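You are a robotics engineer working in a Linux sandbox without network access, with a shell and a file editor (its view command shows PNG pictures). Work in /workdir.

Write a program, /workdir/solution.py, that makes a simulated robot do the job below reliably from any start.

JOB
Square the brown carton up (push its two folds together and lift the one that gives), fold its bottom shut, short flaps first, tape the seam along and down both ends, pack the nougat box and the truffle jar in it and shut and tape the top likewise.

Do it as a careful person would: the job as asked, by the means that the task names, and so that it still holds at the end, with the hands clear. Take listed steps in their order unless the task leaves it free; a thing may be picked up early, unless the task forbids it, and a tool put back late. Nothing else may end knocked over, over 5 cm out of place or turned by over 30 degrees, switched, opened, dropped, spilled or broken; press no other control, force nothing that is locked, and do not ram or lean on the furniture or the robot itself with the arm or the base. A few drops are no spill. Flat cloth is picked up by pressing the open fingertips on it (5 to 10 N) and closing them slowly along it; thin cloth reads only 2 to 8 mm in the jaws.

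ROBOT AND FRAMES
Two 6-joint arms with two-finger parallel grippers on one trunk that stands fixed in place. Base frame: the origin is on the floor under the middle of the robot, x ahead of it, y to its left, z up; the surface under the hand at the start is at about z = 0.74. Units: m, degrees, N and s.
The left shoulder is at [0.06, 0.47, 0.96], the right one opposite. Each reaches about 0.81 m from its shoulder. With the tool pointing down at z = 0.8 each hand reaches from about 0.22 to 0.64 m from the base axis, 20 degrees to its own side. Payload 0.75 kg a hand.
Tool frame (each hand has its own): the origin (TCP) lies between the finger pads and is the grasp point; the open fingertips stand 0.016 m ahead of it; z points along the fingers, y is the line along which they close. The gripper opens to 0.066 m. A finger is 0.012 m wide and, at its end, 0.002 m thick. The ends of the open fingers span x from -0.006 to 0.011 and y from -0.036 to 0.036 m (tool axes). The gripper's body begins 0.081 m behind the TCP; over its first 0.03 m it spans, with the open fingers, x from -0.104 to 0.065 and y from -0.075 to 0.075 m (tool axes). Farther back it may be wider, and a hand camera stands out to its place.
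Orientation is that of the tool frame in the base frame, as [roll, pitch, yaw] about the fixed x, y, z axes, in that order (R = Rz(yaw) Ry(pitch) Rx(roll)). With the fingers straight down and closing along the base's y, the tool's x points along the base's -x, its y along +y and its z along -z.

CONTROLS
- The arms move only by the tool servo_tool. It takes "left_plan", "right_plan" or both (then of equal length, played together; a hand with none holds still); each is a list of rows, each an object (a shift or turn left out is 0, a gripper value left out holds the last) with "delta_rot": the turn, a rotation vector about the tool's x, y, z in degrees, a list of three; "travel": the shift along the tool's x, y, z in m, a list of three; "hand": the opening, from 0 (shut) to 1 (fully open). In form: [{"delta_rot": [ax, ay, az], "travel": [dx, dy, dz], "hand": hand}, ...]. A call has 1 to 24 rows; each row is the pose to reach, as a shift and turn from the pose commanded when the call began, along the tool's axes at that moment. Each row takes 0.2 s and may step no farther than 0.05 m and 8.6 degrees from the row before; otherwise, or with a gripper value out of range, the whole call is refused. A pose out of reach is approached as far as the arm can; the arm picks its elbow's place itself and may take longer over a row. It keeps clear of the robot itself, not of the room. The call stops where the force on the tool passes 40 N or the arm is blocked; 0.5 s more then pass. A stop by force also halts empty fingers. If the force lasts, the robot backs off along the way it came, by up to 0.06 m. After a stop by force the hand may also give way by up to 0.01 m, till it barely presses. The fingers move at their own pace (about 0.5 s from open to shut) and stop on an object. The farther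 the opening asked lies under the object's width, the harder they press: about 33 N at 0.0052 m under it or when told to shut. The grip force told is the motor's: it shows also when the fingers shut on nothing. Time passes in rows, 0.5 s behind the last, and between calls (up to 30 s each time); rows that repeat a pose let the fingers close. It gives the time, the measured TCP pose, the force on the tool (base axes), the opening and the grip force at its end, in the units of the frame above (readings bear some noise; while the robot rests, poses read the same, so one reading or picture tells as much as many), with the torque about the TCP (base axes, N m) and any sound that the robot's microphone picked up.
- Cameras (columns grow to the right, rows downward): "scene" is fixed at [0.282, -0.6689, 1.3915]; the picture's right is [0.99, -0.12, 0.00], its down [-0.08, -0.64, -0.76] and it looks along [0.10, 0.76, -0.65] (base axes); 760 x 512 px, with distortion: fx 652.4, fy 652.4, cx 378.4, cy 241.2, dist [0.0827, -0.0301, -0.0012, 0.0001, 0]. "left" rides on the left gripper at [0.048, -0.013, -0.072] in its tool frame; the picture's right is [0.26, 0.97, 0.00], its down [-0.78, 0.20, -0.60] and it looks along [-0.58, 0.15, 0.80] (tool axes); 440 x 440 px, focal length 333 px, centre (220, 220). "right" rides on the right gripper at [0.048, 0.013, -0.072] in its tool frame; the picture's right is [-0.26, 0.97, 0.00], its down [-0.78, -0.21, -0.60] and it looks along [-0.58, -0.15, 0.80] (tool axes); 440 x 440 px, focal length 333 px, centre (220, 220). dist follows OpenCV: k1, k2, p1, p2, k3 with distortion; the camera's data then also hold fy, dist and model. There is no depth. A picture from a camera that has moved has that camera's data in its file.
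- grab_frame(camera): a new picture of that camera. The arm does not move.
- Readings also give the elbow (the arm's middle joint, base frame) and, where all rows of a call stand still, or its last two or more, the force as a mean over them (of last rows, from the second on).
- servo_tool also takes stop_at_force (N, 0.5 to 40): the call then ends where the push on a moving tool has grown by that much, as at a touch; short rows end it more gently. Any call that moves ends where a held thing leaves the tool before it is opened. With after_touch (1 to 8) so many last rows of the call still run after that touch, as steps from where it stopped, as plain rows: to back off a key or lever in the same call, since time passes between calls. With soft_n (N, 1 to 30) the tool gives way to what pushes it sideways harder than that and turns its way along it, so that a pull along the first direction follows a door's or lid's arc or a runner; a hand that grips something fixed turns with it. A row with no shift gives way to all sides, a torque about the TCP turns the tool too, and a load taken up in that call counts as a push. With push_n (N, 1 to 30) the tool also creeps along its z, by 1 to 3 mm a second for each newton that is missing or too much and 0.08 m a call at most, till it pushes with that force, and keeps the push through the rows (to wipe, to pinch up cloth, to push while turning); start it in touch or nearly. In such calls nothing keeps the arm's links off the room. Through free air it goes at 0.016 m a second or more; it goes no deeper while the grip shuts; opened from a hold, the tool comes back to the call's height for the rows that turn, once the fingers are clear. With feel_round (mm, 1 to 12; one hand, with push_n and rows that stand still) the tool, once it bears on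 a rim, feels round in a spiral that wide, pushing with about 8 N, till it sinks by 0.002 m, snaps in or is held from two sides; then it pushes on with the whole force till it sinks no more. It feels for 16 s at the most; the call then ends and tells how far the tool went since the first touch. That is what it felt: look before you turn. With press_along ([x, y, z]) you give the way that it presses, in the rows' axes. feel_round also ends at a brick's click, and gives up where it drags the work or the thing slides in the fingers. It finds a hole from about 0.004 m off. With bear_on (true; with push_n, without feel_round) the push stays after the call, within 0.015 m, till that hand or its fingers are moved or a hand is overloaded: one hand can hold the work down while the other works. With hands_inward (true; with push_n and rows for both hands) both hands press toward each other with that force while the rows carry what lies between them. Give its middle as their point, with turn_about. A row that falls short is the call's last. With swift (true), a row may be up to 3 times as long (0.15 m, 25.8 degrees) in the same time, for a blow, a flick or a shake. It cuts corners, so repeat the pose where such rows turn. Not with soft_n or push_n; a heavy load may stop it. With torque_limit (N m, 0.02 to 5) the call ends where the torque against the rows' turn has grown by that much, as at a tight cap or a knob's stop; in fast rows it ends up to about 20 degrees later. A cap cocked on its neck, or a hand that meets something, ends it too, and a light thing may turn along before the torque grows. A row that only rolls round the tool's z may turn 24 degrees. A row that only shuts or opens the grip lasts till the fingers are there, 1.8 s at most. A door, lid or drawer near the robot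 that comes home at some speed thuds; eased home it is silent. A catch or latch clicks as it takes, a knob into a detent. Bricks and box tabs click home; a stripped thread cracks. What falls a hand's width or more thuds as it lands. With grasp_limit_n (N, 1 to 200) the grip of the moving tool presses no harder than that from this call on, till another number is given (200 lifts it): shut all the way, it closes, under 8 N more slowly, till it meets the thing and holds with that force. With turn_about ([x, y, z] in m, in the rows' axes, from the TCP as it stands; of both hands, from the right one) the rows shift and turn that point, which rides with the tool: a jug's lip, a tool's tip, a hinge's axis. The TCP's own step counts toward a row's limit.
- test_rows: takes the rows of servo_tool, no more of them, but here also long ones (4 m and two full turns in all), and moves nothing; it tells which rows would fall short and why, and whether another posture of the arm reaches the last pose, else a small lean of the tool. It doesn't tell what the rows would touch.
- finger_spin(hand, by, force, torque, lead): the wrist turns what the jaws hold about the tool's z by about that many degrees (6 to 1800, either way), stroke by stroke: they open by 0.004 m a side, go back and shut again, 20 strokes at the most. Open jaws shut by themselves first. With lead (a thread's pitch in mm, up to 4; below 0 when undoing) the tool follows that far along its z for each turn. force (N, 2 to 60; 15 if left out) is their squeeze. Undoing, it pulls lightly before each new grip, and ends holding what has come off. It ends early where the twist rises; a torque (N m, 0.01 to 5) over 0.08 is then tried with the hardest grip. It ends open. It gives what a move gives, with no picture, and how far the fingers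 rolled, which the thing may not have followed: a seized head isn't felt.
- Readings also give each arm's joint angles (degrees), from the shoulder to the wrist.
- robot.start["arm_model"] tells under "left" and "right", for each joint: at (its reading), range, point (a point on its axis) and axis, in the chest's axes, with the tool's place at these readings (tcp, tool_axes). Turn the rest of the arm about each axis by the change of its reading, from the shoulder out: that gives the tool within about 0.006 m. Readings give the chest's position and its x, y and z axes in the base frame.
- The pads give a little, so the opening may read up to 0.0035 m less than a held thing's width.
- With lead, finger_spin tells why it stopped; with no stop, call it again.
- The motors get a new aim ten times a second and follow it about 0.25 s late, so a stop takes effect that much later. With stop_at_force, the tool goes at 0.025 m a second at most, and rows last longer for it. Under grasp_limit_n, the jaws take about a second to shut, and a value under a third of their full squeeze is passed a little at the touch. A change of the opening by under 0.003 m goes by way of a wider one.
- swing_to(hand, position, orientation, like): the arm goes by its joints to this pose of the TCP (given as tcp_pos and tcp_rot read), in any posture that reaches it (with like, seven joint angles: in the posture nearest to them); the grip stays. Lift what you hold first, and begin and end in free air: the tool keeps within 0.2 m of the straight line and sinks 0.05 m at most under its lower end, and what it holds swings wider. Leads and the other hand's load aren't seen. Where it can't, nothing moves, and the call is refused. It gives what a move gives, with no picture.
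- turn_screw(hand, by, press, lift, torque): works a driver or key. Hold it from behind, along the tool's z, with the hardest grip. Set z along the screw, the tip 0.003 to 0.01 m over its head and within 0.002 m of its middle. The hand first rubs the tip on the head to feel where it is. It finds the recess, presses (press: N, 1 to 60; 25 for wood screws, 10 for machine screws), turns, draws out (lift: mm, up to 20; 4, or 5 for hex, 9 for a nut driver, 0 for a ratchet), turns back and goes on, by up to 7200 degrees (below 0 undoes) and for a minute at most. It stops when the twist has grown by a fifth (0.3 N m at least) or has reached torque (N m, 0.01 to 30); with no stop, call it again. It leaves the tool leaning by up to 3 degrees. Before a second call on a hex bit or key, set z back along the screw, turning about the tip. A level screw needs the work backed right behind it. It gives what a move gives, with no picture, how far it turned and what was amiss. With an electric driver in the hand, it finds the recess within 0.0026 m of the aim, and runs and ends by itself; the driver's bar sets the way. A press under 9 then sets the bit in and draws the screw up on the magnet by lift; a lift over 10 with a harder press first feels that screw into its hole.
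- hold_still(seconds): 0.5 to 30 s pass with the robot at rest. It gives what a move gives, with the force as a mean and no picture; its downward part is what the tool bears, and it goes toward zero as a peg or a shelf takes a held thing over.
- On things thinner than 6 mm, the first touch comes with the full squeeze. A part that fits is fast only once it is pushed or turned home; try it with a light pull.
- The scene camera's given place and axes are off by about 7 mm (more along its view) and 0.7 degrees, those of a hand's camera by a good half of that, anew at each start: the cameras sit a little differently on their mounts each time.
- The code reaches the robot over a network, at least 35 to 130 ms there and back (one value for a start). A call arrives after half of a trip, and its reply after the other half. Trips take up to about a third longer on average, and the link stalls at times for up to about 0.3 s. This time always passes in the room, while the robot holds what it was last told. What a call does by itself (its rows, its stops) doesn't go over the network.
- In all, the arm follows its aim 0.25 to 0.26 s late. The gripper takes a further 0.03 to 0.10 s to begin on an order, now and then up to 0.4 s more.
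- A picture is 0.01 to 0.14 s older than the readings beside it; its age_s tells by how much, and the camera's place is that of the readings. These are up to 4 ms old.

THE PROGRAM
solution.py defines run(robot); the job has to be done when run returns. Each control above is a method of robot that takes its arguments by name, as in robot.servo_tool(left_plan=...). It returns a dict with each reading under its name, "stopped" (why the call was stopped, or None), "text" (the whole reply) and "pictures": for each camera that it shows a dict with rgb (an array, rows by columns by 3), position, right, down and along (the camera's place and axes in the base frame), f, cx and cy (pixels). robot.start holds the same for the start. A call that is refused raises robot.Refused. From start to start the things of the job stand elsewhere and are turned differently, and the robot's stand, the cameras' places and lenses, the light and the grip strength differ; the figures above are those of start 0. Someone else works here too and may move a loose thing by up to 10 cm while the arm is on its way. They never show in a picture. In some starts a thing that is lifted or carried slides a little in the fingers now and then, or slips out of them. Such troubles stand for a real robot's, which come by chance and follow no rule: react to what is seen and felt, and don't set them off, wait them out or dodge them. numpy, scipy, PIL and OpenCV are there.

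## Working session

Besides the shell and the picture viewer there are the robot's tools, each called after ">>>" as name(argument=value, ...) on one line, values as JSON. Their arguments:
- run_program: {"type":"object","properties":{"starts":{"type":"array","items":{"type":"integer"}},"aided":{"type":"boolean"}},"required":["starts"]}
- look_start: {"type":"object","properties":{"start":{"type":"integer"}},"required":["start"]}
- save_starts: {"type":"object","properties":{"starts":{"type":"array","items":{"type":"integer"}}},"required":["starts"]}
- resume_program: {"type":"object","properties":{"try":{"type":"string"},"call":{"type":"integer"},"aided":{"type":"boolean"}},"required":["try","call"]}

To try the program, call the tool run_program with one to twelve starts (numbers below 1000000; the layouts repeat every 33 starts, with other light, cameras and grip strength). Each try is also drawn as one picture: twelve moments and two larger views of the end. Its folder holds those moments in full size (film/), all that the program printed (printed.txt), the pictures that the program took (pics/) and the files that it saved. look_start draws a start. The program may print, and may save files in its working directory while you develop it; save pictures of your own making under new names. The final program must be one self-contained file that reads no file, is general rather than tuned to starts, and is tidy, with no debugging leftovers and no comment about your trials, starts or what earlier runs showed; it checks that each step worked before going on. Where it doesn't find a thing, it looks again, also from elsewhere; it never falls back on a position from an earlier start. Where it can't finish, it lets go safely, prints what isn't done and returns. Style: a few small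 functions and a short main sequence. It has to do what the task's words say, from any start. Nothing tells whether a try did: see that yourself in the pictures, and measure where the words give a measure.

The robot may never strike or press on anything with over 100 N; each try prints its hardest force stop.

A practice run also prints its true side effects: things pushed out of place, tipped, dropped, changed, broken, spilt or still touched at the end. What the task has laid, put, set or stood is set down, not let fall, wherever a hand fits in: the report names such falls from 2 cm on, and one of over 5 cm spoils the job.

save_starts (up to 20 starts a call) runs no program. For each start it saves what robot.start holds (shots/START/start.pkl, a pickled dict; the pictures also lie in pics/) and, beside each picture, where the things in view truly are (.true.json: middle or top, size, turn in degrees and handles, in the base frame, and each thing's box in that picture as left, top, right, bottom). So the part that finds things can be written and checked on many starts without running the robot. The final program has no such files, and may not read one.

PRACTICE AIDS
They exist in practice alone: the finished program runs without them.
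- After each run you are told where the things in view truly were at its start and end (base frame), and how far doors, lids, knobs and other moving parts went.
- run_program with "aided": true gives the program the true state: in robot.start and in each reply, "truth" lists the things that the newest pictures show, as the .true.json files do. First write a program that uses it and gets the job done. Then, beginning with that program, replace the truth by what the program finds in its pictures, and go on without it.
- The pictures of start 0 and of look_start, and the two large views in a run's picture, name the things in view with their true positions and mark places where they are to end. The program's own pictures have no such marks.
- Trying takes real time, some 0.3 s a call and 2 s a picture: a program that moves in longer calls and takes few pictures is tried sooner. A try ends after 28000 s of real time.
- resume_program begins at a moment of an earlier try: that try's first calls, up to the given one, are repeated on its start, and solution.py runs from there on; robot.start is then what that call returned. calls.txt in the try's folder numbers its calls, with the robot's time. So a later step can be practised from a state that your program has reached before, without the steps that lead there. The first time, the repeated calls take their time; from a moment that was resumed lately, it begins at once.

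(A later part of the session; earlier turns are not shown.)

```bash
cd /workdir && cat src/base0.py
```

```text
import numpy as np, cv2, pickle, json
from scipy.spatial.transform import Rotation as Rot
TABLE = 0.74
def unit(v):
    v = np.asarray(v, float); return v / np.linalg.norm(v)
def rot(axis, deg): return Rot.from_rotvec(unit(axis) * np.radians(deg)).as_matrix()
def pose(p, R):
    T = np.eye(4); T[:3, :3] = R; T[:3, 3] = p; return T
def aim(z, x=None, y=None):
    z = unit(z)
    if x is not None:
        y = unit(np.cross(z, x)); x = np.cross(y, z)
    else:
        x = unit(np.cross(y, z)); y = np.cross(z, x)
    return np.column_stack([x, y, z])
def blend(A, B, s):
    w = Rot.from_matrix(A[:3, :3].T @ B[:3, :3]).as_rotvec()
    return pose(A[:3, 3] + s * (B[:3, 3] - A[:3, 3]), A[:3, :3] @ Rot.from_rotvec(s * w).as_matrix())
def apart(A, B):
    return np.linalg.norm(A[:3, 3] - B[:3, 3]), np.degrees(Rot.from_matrix(A[:3, :3].T @ B[:3, :3]).magnitude())
X, Y, Z = np.eye(3)
class Bot:
    def __init__(s, robot):
        s.r = robot; s.last = robot.start; s.log = []
        s.cmd = {h: s.read(h) for h in ('left', 'right')}
        s.n = 0
    def read(s, h):
        return pose(s.last[h + '_tcp_pos'], Rot.from_euler('xyz', s.last[h + '_tcp_rot'], degrees=True).as_matrix())
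    def keep(s, rep, kind):
        s.n += 1
        if 'left_tcp_pos' in rep: s.last = rep
        d = {k: v for k, v in rep.items() if k != 'pictures'}
        d['pictures'] = {c: dict(p) for c, p in rep.get('pictures', {}).items()} if kind == 'grab' else {}
        d['kind'] = kind; d['cmd'] = {h: T.copy() for h, T in s.cmd.items()}; d['n'] = s.n
        s.log.append(d); return rep
    def save(s): pickle.dump(s.log, open('log.pkl', 'wb'))
    def grab(s, cam): return s.keep(s.r.grab_frame(camera=cam), 'grab')
    def swing(s, h, T, like=None):
        kw = {} if like is None else {'like': list(map(float, like))}
        rep = s.r.swing_to(hand=h, position=T[:3, 3].tolist(), orientation=Rot.from_matrix(T[:3, :3]).as_euler('xyz', degrees=True).tolist(), **kw)
        s.cmd[h] = T.copy(); return s.keep(rep, 'swing')
    def move(s, left=None, right=None, v=0.15, w=40, grip=None, **kw):
        paths = {h: ([p] if isinstance(p, np.ndarray) else list(p)) for h, p in (('left', left), ('right', right)) if p is not None}
        grip = grip or {}
        for h in grip: paths.setdefault(h, [s.cmd[h]])
        n = max(map(len, paths.values()))
        for h in paths: paths[h] = [s.cmd[h]] + paths[h] + [paths[h][-1]] * (n - len(paths[h]))
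        cost = [max(1e-3, *[max(apart(p[i], p[i + 1])[0] / (v * .2), apart(p[i], p[i + 1])[1] / (w * .2)) for p in paths.values()]) for i in range(n)]
        cum = np.r_[0, np.cumsum(cost)]; m = int(np.ceil(cum[-1]))
        us = np.interp(np.linspace(0, cum[-1], m + 1)[1:], cum, np.arange(n + 1))
        rows = {h: [blend(p[min(int(u), n - 1)], p[min(int(u), n - 1) + 1], u - min(int(u), n - 1)) for u in us] for h, p in paths.items()}
        for i in range(0, m, 24):
            plan = {}
            for h in rows:
                inv = np.linalg.inv(s.cmd[h]); out = []
                for T in rows[h][i:i + 24]:
                    D = inv @ T
                    r = {'travel': D[:3, 3].tolist(), 'delta_rot': Rot.from_matrix(D[:3, :3]).as_rotvec(degrees=True).tolist()}
                    if h in grip: r['hand'] = grip[h]
                    out.append(r)
                plan[h + '_plan'] = out
            rep = s.r.servo_tool(**plan, **kw)
            for h in rows: s.cmd[h] = rows[h][i:i + 24][-1]
            s.keep(rep, 'move')
            if rep['stopped']:
                print('STOPPED', s.n, rep['stopped'])
                for h in rows: s.cmd[h] = s.read(h)
                if 'stop_at_force' not in kw: s.grab('scene'); s.show('stop'); raise ValueError('stopped')
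                break
        return rep
    def show(s, tag, hands=('left', 'right')):
        for h in hands:
            T = s.read(h); C = s.cmd[h]
            print(f"#{s.n} {tag} {h[0]} p", np.round(T[:3, 3], 4), 'dp', np.round(1000 * (T[:3, 3] - C[:3, 3]), 1), 'dr', np.round(Rot.from_matrix(T[:3, :3] @ C[:3, :3].T).as_rotvec(degrees=True), 1), 'F', s.last[h + '_contact_force'], 'gap', s.last[h + '_finger_gap'])
def things(rep): return {t['name']: t for t in (rep['truth']['things'] if isinstance(rep['truth'], dict) else rep['truth'])}
SH = {'left': np.array([0.06, 0.47, 0.96]), 'right': np.array([0.06, -0.47, 0.96])}
SG = {'left': np.array([-1, 1, 1, -1, 1, -1.]), 'right': np.ones(6)}
LIM = np.array([[-175, 175], [-104, 70], [2, 178], [-175, 175], [-105, 126], [-175, 175.]])
def chain(h, q):
    q = np.asarray(q) * SG[h]
    R0 = rot(Z, q[0]); R1 = R0 @ rot(Y, q[1]); R2 = R1 @ rot(Y, q[2]); R3 = R2 @ rot(Z, q[3]); R4 = R3 @ rot(Y, q[4]); R5 = R4 @ rot(Z, q[5])
    e = SH[h] + R1 @ [0.06, 0, 0.3]; w = e + 0.3 * R2[:, 2]
    pts = np.array([SH[h], SH[h], e, w, w, w]); ax = np.array([Z, R0[:, 1], R0[:, 1], R2[:, 2], R3[:, 1], R4[:, 2]]) * SG[h][:, None]
    return pose(w + 0.1997 * R5[:, 2], R5), pts, ax
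def fk(h, q): return chain(h, q)[0]
def iks(h, T):
    w = T[:3, 3] - 0.1997 * T[:3, 2] - SH[h]; d = np.linalg.norm(w); a = np.hypot(0.06, 0.3)
    if d > a + 0.3 - 1e-4 or d < 0.1: return []
    q0 = np.degrees(np.arctan2(w[1], w[0])); t = np.degrees(np.arctan2(np.hypot(w[0], w[1]), w[2]))
    up = t - np.degrees(np.arccos((a * a + d * d - .09) / (2 * a * d))); fo = t + np.degrees(np.arccos((.09 + d * d - a * a) / (.6 * d)))
    q1 = up - np.degrees(np.arctan2(.06, .3)); M = (rot(Z, q0) @ rot(Y, fo)).T @ T[:3, :3]
    out = []
    for s in (1, -1):
        wr = np.degrees([np.arctan2(s * M[1, 2], s * M[0, 2]), s * np.arccos(np.clip(M[2, 2], -1, 1)), np.arctan2(s * M[2, 1], -s * M[2, 0])])
        out.append(np.r_[q0, q1, fo - q1, wr] * SG[h])
    return out
def margin(q): return min((q - LIM[:, 0]).min(), (LIM[:, 1] - q).min())
def q6(rep, h): return np.delete(np.array(rep[h + '_joint angles']), 2)
def q7(q): return np.insert(q, 2, 0)
def ik(h, T, near, m=2):
    c = [q for q in iks(h, T) if margin(q) > m]
    return min(c, key=lambda q: np.abs(q - near).sum()) if c else None
CAMP = {'left': np.array([0.048, -0.013, -0.072]), 'right': np.array([0.048, 0.013, -0.072])}
CAMA = {'left': unit([-0.58, 0.15, 0.80]), 'right': unit([-0.58, -0.15, 0.80])}
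import builtins
_out = open('out.txt', 'w') if __name__ != '__main__' else None
def say(*a): builtins.print(*a, file=_out, flush=True)
if _out: print = say
def state(b, tag=''):
    T = things(b.log[-1]); o = []
    for n, t in T.items():
        if 'now' in t:
            w = n.split()[2:]
            if w[-1] == 'wall':
                if not any(x[0] == 'a' for x in o): o.append('a=%.1f' % (180 - t['now'] if w[0] == 'back' else t['now']))
            elif abs(t['now']) > 1: o.append('%s%s=%d' % (w[1][0].upper(), w[0][0], t['now']))
    c = T.get('brown carton'); g = T.get('red tape gun')
    print(f"#{b.n} t={b.last['t']:.0f}", tag, ' '.join(sorted(o)), c and (c['centre'], c['yaw'], c['tilt']), b.last.get('heard', ''))
def check(b, h, path):
    q = q6(b.last, h); A = b.cmd[h]
    for B in ([path] if isinstance(path, np.ndarray) else path):
        d, a = apart(A, B)
        for s in np.linspace(0, 1, 2 + int(max(d / .02, a / 4)))[1:]:
            n = ik(h, blend(A, B, s), q, 0.5)
            if n is None or np.abs(n - q).max() > 40: raise RuntimeError(f'unreachable {h} {np.round(blend(A, B, s)[:3, 3], 3)} {np.round(q)} {np.round(iks(h, blend(A, B, s)))}')
            q = n
        A = B
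_mv = Bot.move
def _move(s, left=None, right=None, **kw):
    for h, p in (('left', left), ('right', right)):
        if p is not None: check(s, h, p)
    return _mv(s, left, right, **kw)
Bot.move = _move
def go(b, h, T):
    try: b.move(**{h: T})
    except RuntimeError: b.swing(h, T, q7(ik(h, T, np.array([0, 0, 90, 0, 60, 0]))))
def sh(T, d):
    return pose(T[:3, 3] + d, T[:3, :3])
def tip(p, R, off=(0, 0, 0.016)): return pose(np.asarray(p) - R @ off, R)
DOWN = aim(-Z, -X)
KJ = np.array([70, 250, 220, 55, 100, 15.])
def loaded(h, T, F, near):
    q = ik(h, T, near, -5); _, pt, ax = chain(h, q)
    return fk(h, q + np.degrees(np.cross(ax, T[:3, 3] - pt) @ F / KJ))
def ld(b, h, T, F): return loaded(h, T, np.asarray(F, float), q6(b.last, h))
def alpha(b):
    T = things(b.log[-1]); return next((t['now'] if 'back' not in n else 180 - t['now'] for n, t in T.items() if 'wall' in n), -1)
def resync(b):
    for h in ('left', 'right'): b.swing(h, sh(b.read(h), 0.01 * Z), b.last[h + '_joint angles'])
def settle(b, tol=0.001, n=4, v=0.06, **goal):
    b.move(v=v, **goal)
    for i in range(n):
        e = {h: goal[h][:3, 3] - b.read(h)[:3, 3] for h in goal}
        e = {h: d for h, d in e.items() if np.linalg.norm(d * [.4, .4, 1]) > tol}
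        if not e: break
        b.move(**{h: sh(b.cmd[h], np.clip(d * 0.8, -.006, .006)) for h, d in e.items()})
def touch(b, **start):
    b.move(**start); z = {}
    e0 = {h: b.read(h)[2, 3] - b.cmd[h][2, 3] for h in start}
    for i in range(12):
        todo = [h for h in start if h not in z]
        if not todo: break
        b.move(**{h: sh(b.cmd[h], -0.003 * Z) for h in todo})
        for h in todo:
            e = b.read(h)[2, 3] - b.cmd[h][2, 3]
            if i < 1: e0[h] = e
            elif e - e0[h] > 0.003: z[h] = b.read(h)[2, 3] - start[h][2, 3]
    b.move(**start)
    return z
def restore(b, run, n=-1):
    L = pickle.load(open(f'/workdir/runs/{run}/log.pkl', 'rb'))
    b.cmd = L[n if n < 0 else n - 1]['cmd']; b.show('restored')
def look(h, target, frm, up=Z):
    d = unit(np.asarray(target) - frm); A = aim(CAMA[h], X); B = aim(d, up)
    R = B @ A.T; return pose(np.asarray(frm) - R @ CAMP[h], R)
def gunstate(b, tag=''):
    g = things(b.log[-1]).get('red tape gun')
    if not g: print(tag, 'gun unseen'); return
    T = np.linalg.inv(b.read('right')); c = (T @ np.r_[g['centre'], 1])[:3]; h = (T @ np.r_[g['handles'][0], 1])[:3]; d = c - h
    print(f'#{b.n}', tag, 'gun', g['centre'], g['yaw'], g['tilt'], 'inhand h', np.round(h * 1000), 'dir', np.round(np.degrees([np.arctan2(d[1], -d[0]), np.arctan2(d[2], -d[0])]), 1), 'gap', b.last['right_finger_gap'], 'F', b.last['right_contact_force'], 'M', b.last['right_wrist_torque'], b.last.get('heard', ''))
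def hold(b, t=0.5): return b.keep(b.r.hold_still(seconds=t), 'h')
WALLS = ['front', 'right', 'back', 'left']
def walls(alpha):
    d = 0.14 * np.array([np.cos(np.radians(alpha)), np.sin(np.radians(alpha)), 0])
    C = np.array([-0.1 * X - d / 2, 0.1 * X - d / 2, 0.1 * X + d / 2, -0.1 * X + d / 2]); out = []
    for i in range(4):
        a, c = C[i], C[(i + 1) % 4]; e = unit(c - a); n = np.cross(e, Z)
        out.append(((a + c) / 2 + 0.0015 * n, e, n, (0.0505, 0.047)[i % 2]))
    return out
def truepose(b, look=True):
    T = things(b.log[-1]); a = alpha(b)
    if a < 0: a = getattr(b, 'alpha', 90)
    b.alpha = a; P = []; Q = []
    for w, (m, e, n, h) in zip(WALLS, walls(a)):
        for name, key, p in ((f'brown carton {w} wall' if w != 'front' else 'brown carton', 'centre', m), (f'brown carton {w} bottom flap', 'pivot', m + h * Z), (f'brown carton {w} top flap', 'pivot', m - h * Z)):
            if name in T: P.append(p); Q.append(T[name][key])
    if len(P) < 4 and look: b.grab('scene'); return truepose(b, False)
    P = np.array(P); Q = np.array(Q); R, e = Rot.align_vectors(Q - Q.mean(0), P - P.mean(0)); R = R.as_matrix()
    if e / np.sqrt(len(P)) > 0.002: print('pose residual', e / np.sqrt(len(P)), len(P))
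    return pose(Q.mean(0) - R @ P.mean(0), R), a
def about(p, R): return pose(p - R @ p, R)
def pt(T, p): return T[:3, :3] @ p + T[:3, 3]
def tumble(b, goal, F=6, gamma=45, e0=55):
    C, a = truepose(b); W = walls(a); R = C[:3, :3]
    il = int(np.argmax([(R @ w[2])[1] for w in W])); P = {}
    k = unit(R @ (W[il][0] - W[(il + 2) % 4][0])); fwd = np.cross(k, Z)
    for h, i in (('left', il), ('right', (il + 2) % 4)):
        n = R @ W[i][2]; e = rot(k, e0) @ -fwd; e = unit(e - n * (e @ n))
        Rt = aim(-n * np.cos(np.radians(gamma)) - e * np.sin(np.radians(gamma)), n)
        P[h] = tip(pt(C, W[i][0]) + 0.0015 * n, Rt, (-0.006, 0, 0.016))
    sg = {'left': 1, 'right': -1}
    for h in P: go(b, h, sh(P[h], sg[h] * k * 0.03 + 0.08 * Z))
    b.move(grip={'left': .7, 'right': .7}, **{h: sh(P[h], sg[h] * k * 0.03) for h in P})
    b.move(v=0.04, **{h: ld(b, h, P[h], -sg[h] * k * F) for h in P}); b.show('pressed'); state(b); b.grab('scene')
    paths = {h: [] for h in P}; c0 = C[:3, 3]
    corners = np.array([m + s * e * (0.1, 0.07)[i % 2] + z * Z * (hh + 0.071) for i, (m, e, n, hh) in enumerate(W) for s in (-1, 1) for z in (-1, 1)]) @ R.T
    for s, lift in [(0, .02)] + [(s, .025) for s in np.linspace(.1, 1, 10)] + [(1, 0)]:
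        Q = rot(k, 90 * s); c = c0 + s * (np.r_[goal, 0] - c0); c[2] = TABLE - (corners @ Q.T)[:, 2].min() + lift
        for h in P: paths[h].append(ld(b, h, sh(about(c0, Q) @ P[h], c - c0), -sg[h] * k * F))
    for i, j in ((0, 1), (1, 6), (6, 11), (11, 12)):
        b.move(v=0.08, w=25, **{h: paths[h][i:j] for h in P}); state(b, f'turn {j}'); b.show('')
        if j in (6, 12): b.grab('scene')
    b.move(v=0.05, **{h: sh(b.cmd[h], sg[h] * k * 0.05) for h in P}); state(b, 'released')
    b.move(**{h: sh(b.cmd[h], sg[h] * k * 0.03 + 0.15 * Z) for h in P}); b.grab('scene'); state(b, 'clear')
def run(robot):
    b = Bot(robot)
    try: main(b)
    except Exception:
        import traceback; print(traceback.format_exc()[-700:])
    finally: b.save()
def corners(a, closed=False):
    return np.array([m + s * e * (0.1, 0.07)[i % 2] + 0.0015 * n + z * Z * (hh + (0.003 if closed and z > 0 else 0.071)) for i, (m, e, n, hh) in enumerate(walls(a)) for s in (-1, 1) for z in (-1, 1)])
def standup(b, h, goal, end=1):
    C, a = truepose(b); W = walls(a); R = C[:3, :3]
    m, e, n, hh = max(W, key=lambda w: (R @ w[2])[2]); out = R @ Z * end; k = unit(np.cross(out, Z)); side = k * np.sign(k[1]) * (1 if h == 'left' else -1)
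    P = pose(pt(C, m + end * Z * (hh + 0.071 - 0.012)) + 0.015 * side, aim(-out - side, side))
    b.move(grip={h: 0.7}); go(b, h, sh(P, 0.05 * out + 0.1 * Z)); b.move(**{h: sh(P, 0.05 * out)}); settle(b, .002, **{h: P}); b.move(grip={h: 0}); b.show('pinch', [h]); state(b); b.grab('scene')
    c0 = C[:3, 3]; K = corners(a, end < 0) @ R.T; path = []
    for s in np.linspace(0, 1, 13)[1:]:
        Q = rot(k, 90 * s); c = c0 + s * (np.r_[goal, 0] - c0); c[2] = TABLE - (K @ Q.T)[:, 2].min() + 0.008 * np.sin(np.pi * s)
        path.append(sh(about(c0, Q) @ P, c - c0))
    for i in range(0, 12, 4):
        b.move(v=0.08, w=25, **{h: path[i:i + 4]}); state(b, f'turn {i}'); b.show('', [h]); b.grab('scene')
    b.move(grip={h: .7}); state(b, 'released')
    b.move(**{h: sh(b.cmd[h], 0.08 * Z)}); b.grab('scene'); state(b, 'clear')
def rot(axis, deg): return cv2.Rodrigues(unit(axis) * np.radians(deg))[0]
def dense(P):
    out = [P[0]]
    for A, B in zip(P, P[1:]):
        d, a = apart(A, B); out += [blend(A, B, s) for s in np.linspace(0, 1, 2 + int(max(d / .02, a / 5)))[1:]]
    return out
def ease(h, P):
    Q = [iks(h, T) for T in dense(P)]
    if not all(Q): return -999
    Q = np.array([q[0] for q in Q])
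    if len(Q) > 1 and np.abs(np.diff(Q, axis=0)).max() > 60: return -500
    return min(min(margin(q), q[4] - 8, q[2] - 25) for q in Q)
def best(h, f, options):
    S = [ease(h, f(o)) for o in options]; o = options[int(np.argmax(S))]; print('best', h, o, round(max(S))); return f(o)
def jpath(b, h, T):
    q0 = ik(h, b.cmd[h], q6(b.last, h), -3); q1 = iks(h, T)[0]
    if q0[4] < 0: b.swing(h, b.cmd[h], q7(iks(h, b.cmd[h])[0])); q0 = iks(h, b.cmd[h])[0]
    out = []
    for s in np.linspace(0, 1, 3 + int(np.abs(q1 - q0).max() / 6))[1:]:
        P = fk(h, q0 + s * (q1 - q0)); z = b.cmd[h][2, 3] * (1 - s) + s * T[2, 3]
        out.append(P if P[2, 3] > z or not iks(h, sh(P, (z - P[2, 3]) * Z)) else sh(P, (z - P[2, 3]) * Z))
    return out
def go(b, h, T):
    if q6(b.last, h)[4] > 0 and ease(h, [b.cmd[h], T]) > 0: b.move(**{h: T}, v=.22)
    else: _mv(b, **{h: jpath(b, h, T)}, v=.22)
def standup(b, h, goal, end=1):
    C, a = truepose(b); W = walls(a); R = C[:3, :3]
    m, e, n, hh = max(W, key=lambda w: (R @ w[2])[2]); out = R @ Z * end; k = unit(np.cross(out, Z)); side = k * np.sign(k[1]) * (1 if h == 'left' else -1)
    c0 = C[:3, 3]; K = corners(a, end < 0) @ R.T
    def plan(o):
        P = pose(pt(C, m + end * Z * (hh + 0.071 - 0.012)) + 0.015 * side, aim(-out - side * np.tan(np.radians(o[0])), side * o[1])); path = [sh(P, 0.05 * out + 0.1 * Z), sh(P, 0.05 * out), P]
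        for s in np.linspace(0, 1, 13)[1:]:
            Q = rot(k, 90 * s); c = c0 + s * (np.r_[goal, 0] - c0); c[2] = TABLE - (K @ Q.T)[:, 2].min() + 0.008 * np.sin(np.pi * s)
            path.append(sh(about(c0, Q) @ P, c - c0))
        return path
    path = best(h, plan, [(t, s) for t in range(0, 55, 5) for s in (1, -1) if t < 40 or s > 0])
    b.move(grip={h: 0.7}); go(b, h, path[0]); b.move(**{h: path[1]}); settle(b, .002, **{h: path[2]}); b.move(grip={h: 0}); b.show('pinch', [h]); state(b); b.grab('scene')
    for i in range(3, 15, 4):
        b.move(v=0.08, w=25, **{h: path[i:i + 4]}); state(b, f'turn {i}'); b.show('', [h]); b.grab('scene')
    b.move(grip={h: .7}); state(b, 'released')
    b.move(**{h: sh(b.cmd[h], -0.05 * b.cmd[h][:3, 2])}); b.grab('scene'); state(b, 'clear')
def hinge(C, a, toward):
    R = C[:3, :3]; m, e, n, hh = max(walls(a), key=lambda w: (R @ w[2]) @ toward)
    return pt(C, m) + hh * Z, unit((R @ n) * [1, 1, 0])
def onflap(H, n, f, r, off=0.003):
    f = np.radians(f); return H + r * (Z * np.cos(f) - n * np.sin(f)) + off * (n * np.cos(f) + Z * np.sin(f))
def lean(n, t): return aim(-Z - n * np.tan(np.radians(t)), n)
def rel(b, dirs):
    C, a = truepose(b); o = []
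    for h, d in dirs.items():
        H, n = hinge(C, a, d[1]); v = pt(b.read(h), [0, 0, .016]) - H; o.append(np.round([1000 * v @ x for x in (np.cross(Z, n), n, Z)] + [1000 * (b.read(h) - b.cmd[h])[:3, 3] @ x for x in (n, Z)]).astype(int).tolist())
    return o
def wrap(a, p=360): return (a + p / 2) % p - p / 2
def heading(v): return np.degrees(np.arctan2(v[1], v[0]))
def shift(b, h, goal, yaw):
    C, a = truepose(b); R = C[:3, :3]; c0 = C[:3, 3]; turn = wrap(yaw - heading(R[:, 0]), 180)
    def plan(o):
        H, n = hinge(C, a, R[:, 1] * o[0]); e = np.cross(Z, n) * o[1]
        P = pose(H + 0.059 * Z, aim(-Z - e * np.tan(np.radians(o[2])), e)); path = [sh(P, .05 * Z), P]
        for s in np.linspace(0, 1, 7): path.append(sh(about(c0, rot(Z, turn * s)) @ P, s * np.r_[goal - c0[:2], 0] + .004 * Z))
        return path + [sh(path[-1], -.004 * Z), sh(path[-1], .05 * Z)]
    path = best(h, plan, [(i, j, t) for i in (1, -1) for j in (1, -1) for t in (-15, 0, 15)])
    b.move(grip={h: .7}); go(b, h, path[0]); b.move(**{h: path[1]}, v=.08); b.move(grip={h: 0}); b.move(**{h: path[2:-1]}, v=.1); b.move(grip={h: .7}); b.move(**{h: path[-1]}); state(b, 'shifted')
def shift(b, h, goal, yaw):
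    C, a = truepose(b); R = C[:3, :3]; c0 = C[:3, 3]; t0 = wrap(yaw - heading(R[:, 0]), 180)
    def plan(o):
        H, n = hinge(C, a, R[:, 1] * o[0]); e = np.cross(Z, n) * o[1]
        P = pose(H + 0.059 * Z + e * 0.04, aim(-Z - e * np.tan(np.radians(o[2])), e)); path = [sh(P, .05 * Z), P]
        for s in np.linspace(0, 1, 7): path.append(sh(about(c0, rot(Z, o[3] * s)) @ P, s * np.r_[goal - c0[:2], 0] + .004 * Z))
        return path + [sh(path[-1], -.004 * Z), sh(path[-1], .05 * Z)]
    path = best(h, plan, [(i, j, t, u) for i in (1, -1) for j in (1, -1) for t in (0, 20, 35) for u in (t0, t0 - 180 * np.sign(t0)) if abs(u) < 125])
    b.move(grip={h: .7}); go(b, h, path[0]); b.move(**{h: path[1]}, v=.08); b.move(grip={h: 0}); b.move(**{h: path[2:-1]}, v=.1); b.move(grip={h: .7}); b.move(**{h: path[-1]}); state(b, 'shifted')
def flap_pose(b, h, HN, f, r, tilt, F=0, off=.003):
    H, n = HN[h]
    return ld(b, h, tip(onflap(H, n, f, r, off), lean(n, tilt), (np.interp(f, [0, 90], [-.006, .006]), 0, .016)), -F * onflap(0, n, f, 0, 1))
def inhand(b):
    g = things(b.log[-1])['red tape gun']; T = b.read('right'); c = np.array(g['centre']); h = np.array(g['handles'][0])
    R = Rot.align_vectors([unit(c - h), T[:3, 1]], [unit([0.0935, 0.0175, 0]), Y], weights=[np.inf, 1])[0].as_matrix()
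    G = pose(h + R @ [0.236, -0.034, 0], R); return np.linalg.inv(G) @ T
_init = Bot.__init__
def _init2(s, robot):
    if 'left_tcp_pos' not in robot.start: robot.start = robot.hold_still(seconds=.5)
    _init(s, robot)
Bot.__init__ = _init2
```

```bash
cd /workdir && cat exp/lib1.py
```

```text
def inhand(b):
    g = things(b.log[-1])['red tape gun']; T = b.read('right'); c = np.array(g['centre']); h = np.array(g['handles'][0])
    R = Rot.align_vectors([unit(c - h), -T[:3, 1]], [unit([0.0935, 0.0175, 0]), Y], weights=[np.inf, 1])[0].as_matrix()
    G = pose(h + R @ [0.236, -0.034, 0], R); return np.linalg.inv(G) @ T
def gs(b, c, s, tag=''):
    if 'red tape gun' not in things(b.log[-1]): print(tag, 'unseen'); return
    H = inhand(b); G = b.read('right') @ np.linalg.inv(H); n = np.cross(Z, -s); v = G[:3, 3] - c; C, a = truepose(b, False)
    print(f'#{b.n}', tag, 'roller', np.round([1000 * v @ k for k in (-s, n, Z)]), 'th %.0f yaw %.0f beta %.0f a %.0f' % (np.degrees(np.arctan2(-G[2, 0], G[:3, 0] @ -s)), np.degrees(np.arcsin(G[:3, 0] @ n)), np.degrees(np.arcsin(H[0, 2])), H[0, 3] * 1000), 'gap', b.last['right_finger_gap'], 'F', np.round([np.array(b.last['right_contact_force']) @ k for k in (-s, n, Z)]), 'Mn %.2f' % (np.array(b.last['right_wrist_torque']) @ n), 'box', np.round([1000 * (C[:3, 3] - c) @ k for k in (-s, n, Z)]), '%.0f' % heading(C[:3, 0]), b.last.get('heard', ''))
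def longflaps(b, f0=0):
    b.grab('scene'); C, a = truepose(b)
    HN = {'left': hinge(C, a, Y), 'right': hinge(C, a, -Y)}
    P = lambda h, *a: flap_pose(b, h, HN, *a)
    b.move(grip={'left': 1, 'right': 1})
    for h in HN: go(b, h, sh(P(h, f0, .055, 60, 0, .025), .08 * Z + .03 * HN[h][1]))
    b.move(**{h: sh(P(h, f0, .055, 60, 0, .025), .03 * HN[h][1]) for h in HN})
    b.move(**{h: P(h, f0, .055, 60, 0, .025) for h in HN})
    b.move(v=.05, **{h: [P(h, x, .055, 60, np.clip(x / 10, 0, 5)) for x in np.linspace(f0 - 10, 90, 12)] for h in HN}); state(b, 'long'); hold(b, 4)
    b.move(v=.05, **{h: [P(h, x, .055, 60) for x in (70, 50, 30)] for h in HN}); b.move(**{h: sh(b.cmd[h], .08 * Z + .05 * HN[h][1]) for h in HN}); state(b, 'let go')
def takegun(b):
    b.grab('scene'); g = things(b.log[-1]).get('red tape gun') or b.gun
    Rg = rot(Z, g['yaw']); G = pose(np.array(g['handles'][0]) + Rg @ [0.236, -0.034, 0], Rg)
    H = pose([-0.19, 0.034, 0.0], rot(Z, -7 - g['yaw']) @ rot(Y, -15) @ DOWN @ rot(Z, 180))
    b.move(grip={'right': .7}); go(b, 'right', sh(G @ H, 0.15 * Z)); settle(b, .003, right=sh(G @ H, 0.04 * Z)); settle(b, .002, right=G @ H)
    b.move(grip={'right': 0}); hold(b); b.move(right=sh(G @ H, 0.17 * Z), v=0.08); b.grab('right'); hold(b); return inhand(b)
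def tape(b, H):
    b.grab('scene'); C, a = truepose(b); c = C[:3, 3] + .052 * Z; n = hinge(C, a, Y)[1]; s = np.cross(Z, n); B = rot(Z, heading(-s))
    gun = lambda x, z, th, F=(0, 0): ld(b, 'right', pose(c - s * x + z * Z, B @ rot(Y, th) @ rot(X, 90)) @ H, -s * F[0] + Z * (F[1] + 3))
    def seq(*rows):
        for x, z, th, F, pic in rows:
            b.move(right=gun(x, z, th, F), v=.04, w=20); gs(b, c, s, f'{x} {z} {th} {F}')
            if pic: b.grab('scene')
    go(b, 'right', sh(gun(.14, .03, 60), -.15 * n)); b.move(right=sh(gun(.15, -.04, 85), -.12 * n))
    L = lambda z, F=0: ld(b, 'left', tip(c + .065 * s + z * Z, lean(s, 55), (.008, 0, .016)), -F * Z)
    b.move(grip={'left': 1}); go(b, 'left', L(.09)); settle(b, left=L(.05))
    for f in (50, 60, 70, 80, 90):
        r = .054; b.move(left=L(r * np.cos(np.radians(f)), (f - 40) / 50 * 16), grip={'left': (2 * (.0715 - r * np.sin(np.radians(f)))) / .066}, v=.04)
    b.move(right=gun(.15, -.04, 85)); b.grab('scene'); state(b)
    seq((.125, -.045, 98, (0, 0), 0), (.098, -.04, 98, (-4, 0), 0), (.098, .0, 98, (-4, 2), 0), (.105, .025, 95, (-1, 3), 0), (.08, .025, 80, (0, 3), 0), (.07, .012, 70, (0, -5), 0), (.02, .012, 70, (-1, -6), 0))
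    b.move(left=sh(b.cmd['left'], .06 * Z), grip={'left': 1})
    L = lambda z, F=0: ld(b, 'left', tip(c + .058 * n + z * Z, lean(n, 50), (.008, 0, .016)), -F * Z)
    b.move(left=sh(b.cmd['left'], .09 * n)); go(b, 'left', sh(L(.04), .02 * n)); settle(b, left=L(.01)); b.move(left=L(0, 16), v=.04); state(b); print('RESUME', b.n)
    seq((-.04, .012, 55, (-1, -6), 0), (-.095, .012, 38, (-1, -6), 1), (-.125, .012, 35, (0, 0), 0), (-.12, -.008, 35, (0, 0), 1), (-.10, -.008, 35, (4, 0), 0), (-.10, -.03, 35, (4, -2), 0), (-.10, -.055, 35, (4, -2), 1), (-.105, -.055, 50, (4, 0), 0), (-.105, -.055, 65, (4, 0), 1), (-.11, -.055, 80, (4, 0), 1), (-.15, -.045, 80, (0, 0), 1))
    state(b); b.move(left=sh(b.cmd['left'], .08 * Z)); b.move(right=sh(b.cmd['right'], .1 * Z)); b.move(right=sh(b.cmd['right'], [.1, -.3, 0])); b.grab('scene')
    go(b, 'left', look('left', c + .1 * s - .03 * Z, c + .2 * s + .12 * n + .12 * Z, -Z)); b.grab('left'); state(b)
def putgun(b, yaw=-7):
    hold(b); H = inhand(b); beta = np.degrees(np.arcsin(H[0, 2])); Rg = rot(Z, yaw); G = pose(np.array([.489, -.416, .769]) + Rg @ [0.1425, -0.0515, 0], Rg)
    Rt = Rg @ rot(Y, -18) @ DOWN @ rot(Z, 180); piv = pt(G, [.012, 0, -.029])
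    P = [pose(pt(about(piv, rot(Rg[:, 1], t)) @ G, H[:3, 3]), Rt) for t in np.linspace(beta - 18, 0, 6)]
    A = b.cmd['right']
    for u in np.linspace(0, 1, 9)[1:]: b.move(right=blend(A, sh(P[0], .06 * Z), u)); gunstate(b)
    b.move(right=P[0], v=.06); b.move(right=P[1:] + [sh(P[-1], .004 * Z)], v=.05); b.grab('right'); hold(b); gunstate(b, 'down'); b.show('', ['right'])
    b.move(grip={'right': .7}); b.move(right=sh(b.cmd['right'], .15 * Z)); gunstate(b, 'left')
def tumble(b, goal, F=6, gamma=45, e0=45):
    b.grab('scene'); C, a = truepose(b); W = walls(a); R = C[:3, :3]
    il = int(np.argmax([(R @ w[2])[1] for w in W])); P = {}
    k = unit(R @ (W[il][0] - W[(il + 2) % 4][0])); fwd = np.cross(k, Z)
    for h, i in (('left', il), ('right', (il + 2) % 4)):
        n = R @ W[i][2]; e = rot(k, e0) @ -fwd; e = unit(e - n * (e @ n))
        Rt = aim(-n * np.cos(np.radians(gamma)) - e * np.sin(np.radians(gamma)), n)
        P[h] = tip(pt(C, W[i][0] - .01 * Z) + 0.0015 * n, Rt, (-0.006, 0, 0.016))
    sg = {'left': 1, 'right': -1}; paths = {h: [] for h in P}; c0 = C[:3, 3]; K = corners(a, True) @ R.T
    for s, lift in [(0, .02)] + [(s, .025) for s in np.linspace(.1, 1, 10)] + [(1, 0)]:
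        Q = rot(k, 90 * s); c = c0 + s * (np.r_[goal, 0] - c0); c[2] = TABLE - (K @ Q.T)[:, 2].min() + lift
        for h in P: paths[h].append(sh(about(c0, Q) @ P[h], c - c0))
    for h in P: print(h, ease(h, paths[h]), np.round(iks(h, paths[h][0])[:1]), np.round(iks(h, paths[h][-1])[:1]))
    paths = {h: [ld(b, h, T, -sg[h] * k * F) for T in paths[h]] for h in P}
    for h in P: go(b, h, sh(P[h], sg[h] * k * 0.05 + 0.1 * Z))
    b.move(grip={'left': .7, 'right': .7}, **{h: sh(P[h], sg[h] * k * 0.03) for h in P})
    b.move(v=0.04, **{h: ld(b, h, P[h], -sg[h] * k * F) for h in P}); b.show('pressed'); state(b); b.grab('scene')
    for i, j in ((0, 1), (1, 6), (6, 11), (11, 12)):
        b.move(v=0.08, w=25, **{h: paths[h][i:j] for h in P}); state(b, f'turn {j}')
        if j in (6, 12): b.grab('scene')
    b.move(v=0.05, **{h: sh(b.cmd[h], sg[h] * k * 0.05) for h in P}); state(b, 'released')
    b.move(**{h: sh(b.cmd[h], sg[h] * k * 0.03 + 0.1 * Z) for h in P}); state(b, 'clear')
def flip(b, goal, F=6):
    b.grab('scene'); C, a = truepose(b); c0 = C[:3, 3]; k = hinge(C, a, Y)[1]; N = {'left': k, 'right': -k}
    def plan(h, o):
        n = N[h]; out = []
        for s in np.linspace(0, 1, 19):
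            Q = rot(k, -180 * s); R = Q @ rot(k, o[1]) @ aim(-n, Z * o[0]) @ rot(Y, -o[0] * 25 * np.cos(np.pi * s))
            low = min((Q @ (np.cross(k, Z) * x + Z * z))[2] for x in (-.103, .103) for z in (-.0915, .082))
            out.append(tip(np.r_[c0[:2] + s * (goal - c0[:2]), TABLE - low + .025] + n * .0735, R, (0, 0, .016)))
        a, e = sh(out[0], -.025 * Z), sh(out[-1], -.025 * Z)
        return [sh(a, n * .04 + .06 * Z), sh(a, n * .03), a] + out + [e, sh(e, n * .04), sh(e, n * .05 + .06 * Z)]
    P = {h: best(h, lambda o: plan(h, o), [(c, r) for c in (1, -1) for r in (-20, -10, 0, 10, 20)]) for h in N}
    b.move(grip={'left': .7, 'right': .7})
    for h in P: go(b, h, P[h][0])
    settle(b, .003, **{h: P[h][1] for h in P})
    for i, j in ((2, 3), (3, 4), (4, 13), (13, 22), (22, 23)):
        b.move(v=.05 if j - i == 1 else .1, **{h: [ld(b, h, T, -N[h] * F) for T in P[h][i:j]] for h in P}); state(b, f'turn {j}'); b.grab('scene')
    b.move(v=0.05, **{h: P[h][-2] for h in P}); state(b, 'released'); b.move(**{h: P[h][-1] for h in P})
def flare(b):
    b.grab('scene'); C, a = truepose(b); HN = {'left': hinge(C, a, Y), 'right': hinge(C, a, -Y)}
    def P(h, f, F=0, r=.055, off=-.003):
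        H, n = HN[h]; return ld(b, h, tip(onflap(H, n, f, r, off), lean(n, 35) @ rot(Z, 180 * (h == 'left')), (.002, 0, .016)), F * onflap(0, n, f, 0, 1))
    for h in HN: b.move(**{h: sh(b.cmd[h], .1 * Z)}); go(b, h, sh(P(h, 0, 0, .13), .02 * HN[h][1]))
    b.move(**{h: P(h, 0, 0, .095, -.028) for h in HN}); settle(b, .002, **{h: P(h, 0, 0, .058, -.028) for h in HN}); f0 = 0
    for f in (-30, -60, -90, -110):
        b.move(v=.05, **{h: [P(h, x, 4) for x in np.linspace(f0, f, 5)[1:]] for h in HN}); f0 = f; state(b, f'f {f} {rel(b, HN)}')
        if f == -90: b.grab('scene')
    hold(b, 4); b.move(v=.05, **{h: [P(h, x) for x in (-90, -70, -50, -30)] for h in HN}); b.move(**{h: sh(b.cmd[h], .08 * Z) for h in HN}); state(b); b.grab('scene')
```

```bash
cd /workdir && for f in e4 e8 e10 e12 e21 e22 e25; do echo "#### $f"; cat exp/$f.py; done
```

```text
#### e4
def run(robot):
    b = Bot(robot)
    try:
        resync(b); b.move(grip={'left': 0, 'right': 0}); b.grab('scene'); last = None
        for tilt, hl, hr in ((8, 0, 0.002), (18, 0, 0.002), (30, 0.0005, 0.005), (30, 0.0015, 0.0065), (30, 0.003, 0.008)):
            t = things(b.log[-1])['brown carton inside']; u = -rot(Z, t['yaw']) @ X; c = np.array(t['top']) + 0.0445 * np.cross(u, Z) - 0.07 * u; c[2] = 0
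            RL = rot(X, -tilt) @ DOWN; RR = rot(X, tilt) @ DOWN
            if tilt != last: dz = {'left': 0, 'right': 0}
            L = lambda y, z: tip(c + u * y + Z * (z + .74 + dz['left']), RL)
            Rp = lambda y, z: tip(c - u * y + Z * (z + .74 + dz['right']), RR)
            if tilt != last:
                b.move(left=L(.19, .06), right=Rp(.19, .06))
                dz = {h: v + .012 for h, v in touch(b, left=L(.19, .012), right=Rp(.19, .012)).items()}; print('dz', dz)
            last = tilt
            settle(b, .0005, left=L(.178, hl), right=Rp(.178, hr))
            print('TEST', tilt, hl, hr, (b.read('left') - L(0, 0))[2, 3].round(4), (b.read('right') - Rp(0, 0))[2, 3].round(4))
            b.grab('scene')
            l0, r0 = sh(b.cmd['left'], -u * .007), sh(b.cmd['right'], u * .007)
            for F, lift in ((14, 0), (14, .012), (14, .024), (14, .05)):
                try: b.move(left=ld(b, 'left', l0, -F * u), right=ld(b, 'right', sh(r0, lift * Z), F * u), v=0.04)
                except ValueError: break
                print(F, lift, alpha(b), things(b.log[-1])['brown carton inside']['top'], round(b.read('left')[1, 3] - b.read('right')[1, 3], 3), b.last['left_contact_force'], b.last['right_contact_force'])
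                if alpha(b) > 4: break
                if lift == .012: b.grab('right'); b.grab('left'); b.grab('scene')
            if alpha(b) > 4: b.grab('scene'); break
            b.move(left=L(.19, hl), right=Rp(.19, hr), v=0.05); b.move(left=L(.19, .04), right=Rp(.19, .04))
    except ValueError: pass
    finally:
        b.save()
#### e8
def tumble(b, goal, F=6, gamma=45, e0=55):
    C, a = truepose(b); W = walls(a); R = C[:3, :3]
    il = int(np.argmax([(R @ w[2])[1] for w in W])); P = {}
    k = unit(R @ (W[il][0] - W[(il + 2) % 4][0])); fwd = np.cross(k, Z)
    for h, i in (('left', il), ('right', (il + 2) % 4)):
        n = R @ W[i][2]; e = rot(k, e0) @ -fwd; e = unit(e - n * (e @ n))
        Rt = aim(-n * np.cos(np.radians(gamma)) - e * np.sin(np.radians(gamma)), n)
        P[h] = tip(pt(C, W[i][0]) + 0.0015 * n, Rt, (-0.006, 0, 0.016))
    sg = {'left': 1, 'right': -1}
    for h in P: go(b, h, sh(P[h], sg[h] * k * 0.03 + 0.08 * Z))
    b.move(grip={'left': .7, 'right': .7}, **{h: sh(P[h], sg[h] * k * 0.03) for h in P})
    b.move(v=0.04, **{h: ld(b, h, P[h], -sg[h] * k * F) for h in P}); b.show('pressed'); state(b); b.grab('scene')
    paths = {h: [] for h in P}; c0 = C[:3, 3]
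    corners = np.array([m + s * e * (0.1, 0.07)[i % 2] + z * Z * (hh + 0.071) for i, (m, e, n, hh) in enumerate(W) for s in (-1, 1) for z in (-1, 1)]) @ R.T
    for s, lift in [(0, .02)] + [(s, .025) for s in np.linspace(.1, 1, 10)] + [(1, 0)]:
        Q = rot(k, 90 * s); c = c0 + s * (np.r_[goal, 0] - c0); c[2] = TABLE - (corners @ Q.T)[:, 2].min() + lift
        for h in P: paths[h].append(ld(b, h, sh(about(c0, Q) @ P[h], c - c0), -sg[h] * k * F))
    for i, j in ((0, 1), (1, 6), (6, 11), (11, 12)):
        b.move(v=0.08, w=25, **{h: paths[h][i:j] for h in P}); state(b, f'turn {j}'); b.show('')
        if j in (6, 12): b.grab('scene')
    b.move(v=0.05, **{h: sh(b.cmd[h], sg[h] * k * 0.05) for h in P}); state(b, 'released')
    b.move(**{h: sh(b.cmd[h], sg[h] * k * 0.03 + 0.15 * Z) for h in P}); b.grab('scene'); state(b, 'clear')
def run(robot):
    b = Bot(robot)
    try:
        restore(b, '014_start26', 7); b.grab('scene')
        r0 = (b.read('right') @ [0, 0, .016, 1])[:3]; l0 = (b.read('left') @ [0, 0, .016, 1])[:3]
        def arc(rho, phi, F):
            r, r1, p = np.radians([rho, 100.5, phi]); t = np.interp(phi, [0, 40], [48, 65])
            R = r0 + 0.14 * np.array([0, np.cos(r1) - np.cos(r), np.sin(r) - np.sin(r1)]); L = l0 + 0.2 * np.array([0, np.cos(p) - 1, np.sin(p)])
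            d = unit(L - R)
            return ld(b, 'left', tip(L, rot(X, -t) @ DOWN), -F * d), ld(b, 'right', tip(R, rot(X, t) @ DOWN), F * d)
        a0 = (100, 0, 3)
        for a in ((93, 10, 2), (90, 30, 2), (90, 54, 2), (90, 30, 1), (90, 10, 0), (90, 0, 0)):
            P = [arc(*x) for x in np.linspace(a0, a, 6)[1:]]; a0 = a
            b.move(left=[p[0] for p in P], right=[p[1] for p in P], v=0.05); state(b, f'cmd {a}')
            if a[1] == 54: b.grab('scene'); b.show('')
        b.move(left=sh(b.cmd['left'], [0, .03, .005]), right=sh(b.cmd['right'], [0, -.05, .0]), v=.03); state(b)
        b.move(left=sh(b.cmd['left'], [0, .05, .15]), right=sh(b.cmd['right'], [0, -.05, .1])); b.grab('scene'); state(b)
        print(truepose(b))
        tumble(b, [0.42, 0.0], gamma=38)
    except ValueError: pass
    finally:
        b.save()
#### e10
def main(b):
    restore(b, '023_start26'); b.grab('scene'); C, a = truepose(b)
    HN = {'left': hinge(C, a, Y), 'right': hinge(C, a, -Y)}
    P = lambda h, f, r=.06, off=.003: tip(onflap(*HN[h], f, r, off) - 0.015 * np.cross(Z, HN[h][1]), lean(HN[h][1], 40), (np.interp(f, [0, 90], [-.006, .006]), 0, .016))
    b.move(right=sh(b.cmd['right'], [-.03, -.12, .03]), grip={'left': 1, 'right': 1})
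    for h in HN: go(b, h, P(h, 0, .1, .03))
    b.move(**{h: P(h, 0, .06, .025) for h in HN}); f0 = -10
    def rel():
        C, a = truepose(b); o = []
        for h, d in (('left', Y), ('right', -Y)):
            H, n = hinge(C, a, d); v = pt(b.read(h), [0, 0, .016]) - H; o.append(np.round([1000 * v @ x for x in (np.cross(Z, n), n, Z)] + [1000 * (b.read(h) - b.cmd[h])[:3, 3] @ x for x in (n, Z)]).astype(int).tolist())
        return o
    for f in (-5, 0, 5, 10, 15, 20, 30, 45, 0, 60, 75, 90, 30, 110, 50):
        b.move(v=.05, **{h: [P(h, x) for x in np.linspace(f0, f, 8)] for h in HN}); f0 = f; state(b, f'f {f} {rel()}')
        if f in (90, 20): b.grab('scene'); b.grab('right')
        if alpha(b) < 60: break
    b.move(**{h: sh(b.cmd[h], .1 * Z + .1 * HN[h][1]) for h in HN}); hold(b, 5); b.grab('scene'); b.grab('right'); state(b)
#### e12
def main(b):
    restore(b, '029_start26'); b.grab('scene'); C, a = truepose(b)
    HN = {'left': hinge(C, a, Y), 'right': hinge(C, a, -Y)}
    def P(h, f, r, tilt, F=0, off=.003):
        H, n = HN[h]
        return ld(b, h, tip(onflap(H, n, f, r, off), lean(n, tilt), (np.interp(f, [0, 90], [-.006, .006]), 0, .016)), -F * onflap(0, n, f, 0, 1))
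    b.move(**{h: P(h, 20, .1, 32, 0, .02) for h in HN})
    b.move(**{h: sh(P(h, 70, .026, 32), .01 * Z) for h in HN}); f0 = 70
    for f, t, F in ((100, 0, 4), (140, 6, 8), (100, 0, 2), (70, 0, 0)):
        b.move(v=.05, **{h: [P(h, x, .026, 32, F) for x in np.linspace(f0, f, 8)[1:]] for h in HN}); f0 = f; state(b, f'f {f} {rel(b, HN)}')
        if t: hold(b, t); state(b, 'held'); b.show('')
    b.move(**{h: sh(b.cmd[h], .1 * Z + .06 * HN[h][1]) for h in HN}); state(b)
    b.move(left=sh(b.cmd['left'], [0, .2, 0])); b.grab('scene')
    shift(b, 'right', np.array([0.42, 0.0]), -15)
    b.move(right=sh(b.cmd['right'], [-.03, -.1, .0])); b.grab('scene'); C, a = truepose(b); print('RESUME', b.n)
    HN = {'left': hinge(C, a, Y), 'right': hinge(C, a, -Y)}
    b.move(grip={'left': 1, 'right': 1})
    for h in HN: go(b, h, P(h, 0, .12, 55, 0, .04))
    b.move(**{h: P(h, 0, .055, 55, 0, .025) for h in HN}); f0 = -10
    for f in (0, 15, 30, 45, 60, 75, 90):
        b.move(v=.05, **{h: [P(h, x, .055, 55, np.clip(x / 10, 0, 5)) for x in np.linspace(f0, f, 8)] for h in HN}); f0 = f; state(b, f'f {f} {rel(b, HN)}')
        if f in (90,): b.grab('scene'); b.grab('right'); b.show('')
#### e21
def carry(b, h, A, B, op):
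    b.move(grip={h: 1}); go(b, h, sh(A, .1 * Z)); settle(b, .002, **{h: sh(A, .04 * Z)}); settle(b, .002, **{h: A}); b.move(grip={h: 0}); b.show('got', [h])
    b.move(**{h: sh(A, (.99 - A[2, 3]) * Z)}); go(b, h, sh(B, (.99 - B[2, 3]) * Z)); settle(b, .002, **{h: sh(B, .05 * Z)}); settle(b, .002, n=2, **{h: B}); b.show('put', [h]); state(b); b.grab('scene')
    b.move(grip={h: op}); b.move(**{h: sh(b.cmd[h], .2 * Z)}, v=.1); b.grab(h); b.move(**{h: sh(b.cmd[h], [0, .25 if h == 'left' else -.25, 0])})
def where(b):
    b.grab('scene'); C, a = truepose(b); T = things(b.log[-1]); print([(n, np.round(1000 * pt(np.linalg.inv(C), np.array(T[n]['centre']))), T[n]['tilt']) for n in ('nougat box', 'truffle jar') if n in T])
def main(b):
    restore(b, '044_start26', 20); b.move(left=sh(b.cmd['left'], [0, .2, 0]), right=sh(b.cmd['right'], [0, -.2, 0])); b.grab('scene'); C, a = truepose(b); c = C[:3, 3] * [1, 1, 0]
    n = hinge(C, a, Y)[1]; s = np.cross(Z, n)
    carry(b, 'left', pose([.451, .496, .769], lean(rot(Z, -178) @ X, 12)), pose(c - .027 * n + .779 * Z, rot(s, 8) @ lean(s, 12)), .9)
    b.grab('scene'); C, a = truepose(b); c = C[:3, 3] * [1, 1, 0]
    carry(b, 'right', pose([.332, -.545, .802], lean(-X, 12)), pose(c + .033 * n + .807 * Z, lean(-n, 12)), 1)
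    where(b); print('RESUME', b.n); C, a = truepose(b)
    HN = {'left': hinge(C, a, -X), 'right': hinge(C, a, X)}
    R = {'left': lean(s, 32), 'right': rot(n, 10) @ lean(-n, 30)}
    def P(h, f, r, F=0, off=.003):
        H, m = HN[h]
        return ld(b, h, tip(onflap(H, m, f, r, off), R[h], (np.interp(f, [0, 90], [-.006 * (h == 'left'), .006]), 0, .016)), -F * onflap(0, m, f, 0, 1))
    b.move(grip={'left': 1, 'right': 0})
    for h in HN: go(b, h, P(h, 0, .11, 0, .025))
    b.move(**{h: P(h, 0, .055, 0, .02) for h in HN}); f0 = 0
    for f in (50, 100, 115):
        b.move(v=.05, **{h: [P(h, x, .052, 4) for x in np.linspace(f0, f, 8)] for h in HN}); f0 = f; state(b, f'f {f} {rel(b, HN)}')
    b.grab('scene'); b.move(v=.05, **{h: [P(h, x, .052) for x in (90, 70, 50, 40)] for h in HN}); b.move(**{h: sh(P(h, 60, .028), .012 * Z) for h in HN}); f0 = 60
    for f, t, F in ((100, 0, 4), (140, 6, 8), (100, 0, 2), (70, 0, 0)):
        b.move(v=.05, **{h: [P(h, x, .028, F) for x in np.linspace(f0, f, 8)[1:]] for h in HN}); f0 = f; state(b, f'f {f} {rel(b, HN)}')
        if t: hold(b, t); b.grab('scene')
    b.move(**{h: sh(b.cmd[h], .08 * Z) for h in HN}); b.move(left=sh(b.cmd['left'], [0, .2, 0]), right=sh(b.cmd['right'], [0, -.2, 0])); state(b); where(b); print('RESUME', b.n)
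    longflaps(b, -55); b.grab('scene')
#### e22
def main(b):
    restore(b, '045_start26', 65); b.grab('scene'); C, a = truepose(b); f0 = -55
    HN = {'left': hinge(C, a, Y), 'right': hinge(C, a, -Y)}
    P = lambda h, *a: flap_pose(b, h, HN, *a)
    b.move(grip={'left': 1, 'right': 1})
    for h in HN: go(b, h, sh(P(h, f0, .055, 60, 0, .025), .08 * Z + .03 * HN[h][1]))
    b.move(**{h: sh(P(h, f0, .055, 60, 0, .025), .03 * HN[h][1]) for h in HN})
    b.move(**{h: P(h, f0, .055, 60, 0, .025) for h in HN}); f0 = -65
    for f in (-30, 0, 10, 20, 30, 40, 50, 60, 70, 80, 90):
        b.move(v=.05, **{h: [P(h, x, .055, 60, np.clip(x / 10, 0, 5)) for x in np.linspace(f0, f, 4)] for h in HN}); f0 = f; state(b, f'f {f} {rel(b, HN)} {b.last["left_contact_force"]} {b.last["right_contact_force"]}')
        if f in (20, 40): b.grab('left'); b.grab('right')
    hold(b, 4)
    b.move(v=.05, **{h: [P(h, x, .055, 60) for x in (70, 50, 30)] for h in HN}); b.move(**{h: sh(b.cmd[h], .08 * Z + .05 * HN[h][1]) for h in HN}); state(b, 'let go')
#### e25
def main(b):
    robot = b.r; rng = np.random.default_rng(1)
    b.keep(robot.start, 'start'); C, a = truepose(b); c = C[:3, 3]
    park = {h: pose([0.3, 0.5 * s, 1.02], aim(-Z, -X)) for h, s in (('left', 1), ('right', -1))}
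    for h in park: b.swing(h, park[h], q7([0, 0, 90, 0, 90, 0]))
    b.grab('scene')
    for h, sg in (('left', 1), ('right', -1)):
        n = 0
        while n < 14:
            R = Rot.random(random_state=rng).as_matrix(); al = R @ CAMA[h]
            if al[2] > -0.62: continue
            p = c - R @ (CAMP[h] + rng.uniform(.3, .42) * unit(CAMA[h] + [0.15, 0, 0.1]))
            if p[2] < 0.93 or p[0] > 0.44 or p[0] < 0.2: continue
            q = ik(h, pose(p, R), np.array([30, 0, 90, 0, 60, 0]), 8)
            if q is None or abs(q[3]) > 140 or q[4] < 15: continue
            try: b.swing(h, pose(p, R), q7(q))
            except robot.Refused as e: continue
            b.grab(h); n += 1
        b.swing(h, park[h], q7([0, 0, 90, 0, 90, 0]))
    print('FRICTION', b.n)
    for q0 in ([10, -10, 100, 0, 80, 0], [15, 25, 70, 50, 60, -60], [5, -30, 130, -40, 30, 60]):
        q = np.array(q0, float)
        for h in park: b.swing(h, fk(h, q), q7(q))
        for d, v in [(4, .1), (2, .02)] + [(-.5, .1)] * 6 + [(-4, .25), (-3, .02), (0, 0)] + [(.5, .1)] * 6 + [(6, .25), (0, 0)]:
            q = q + d
            if d: b.move(v=v, **{h: fk(h, q) for h in park})
            else: hold(b, 5)
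```

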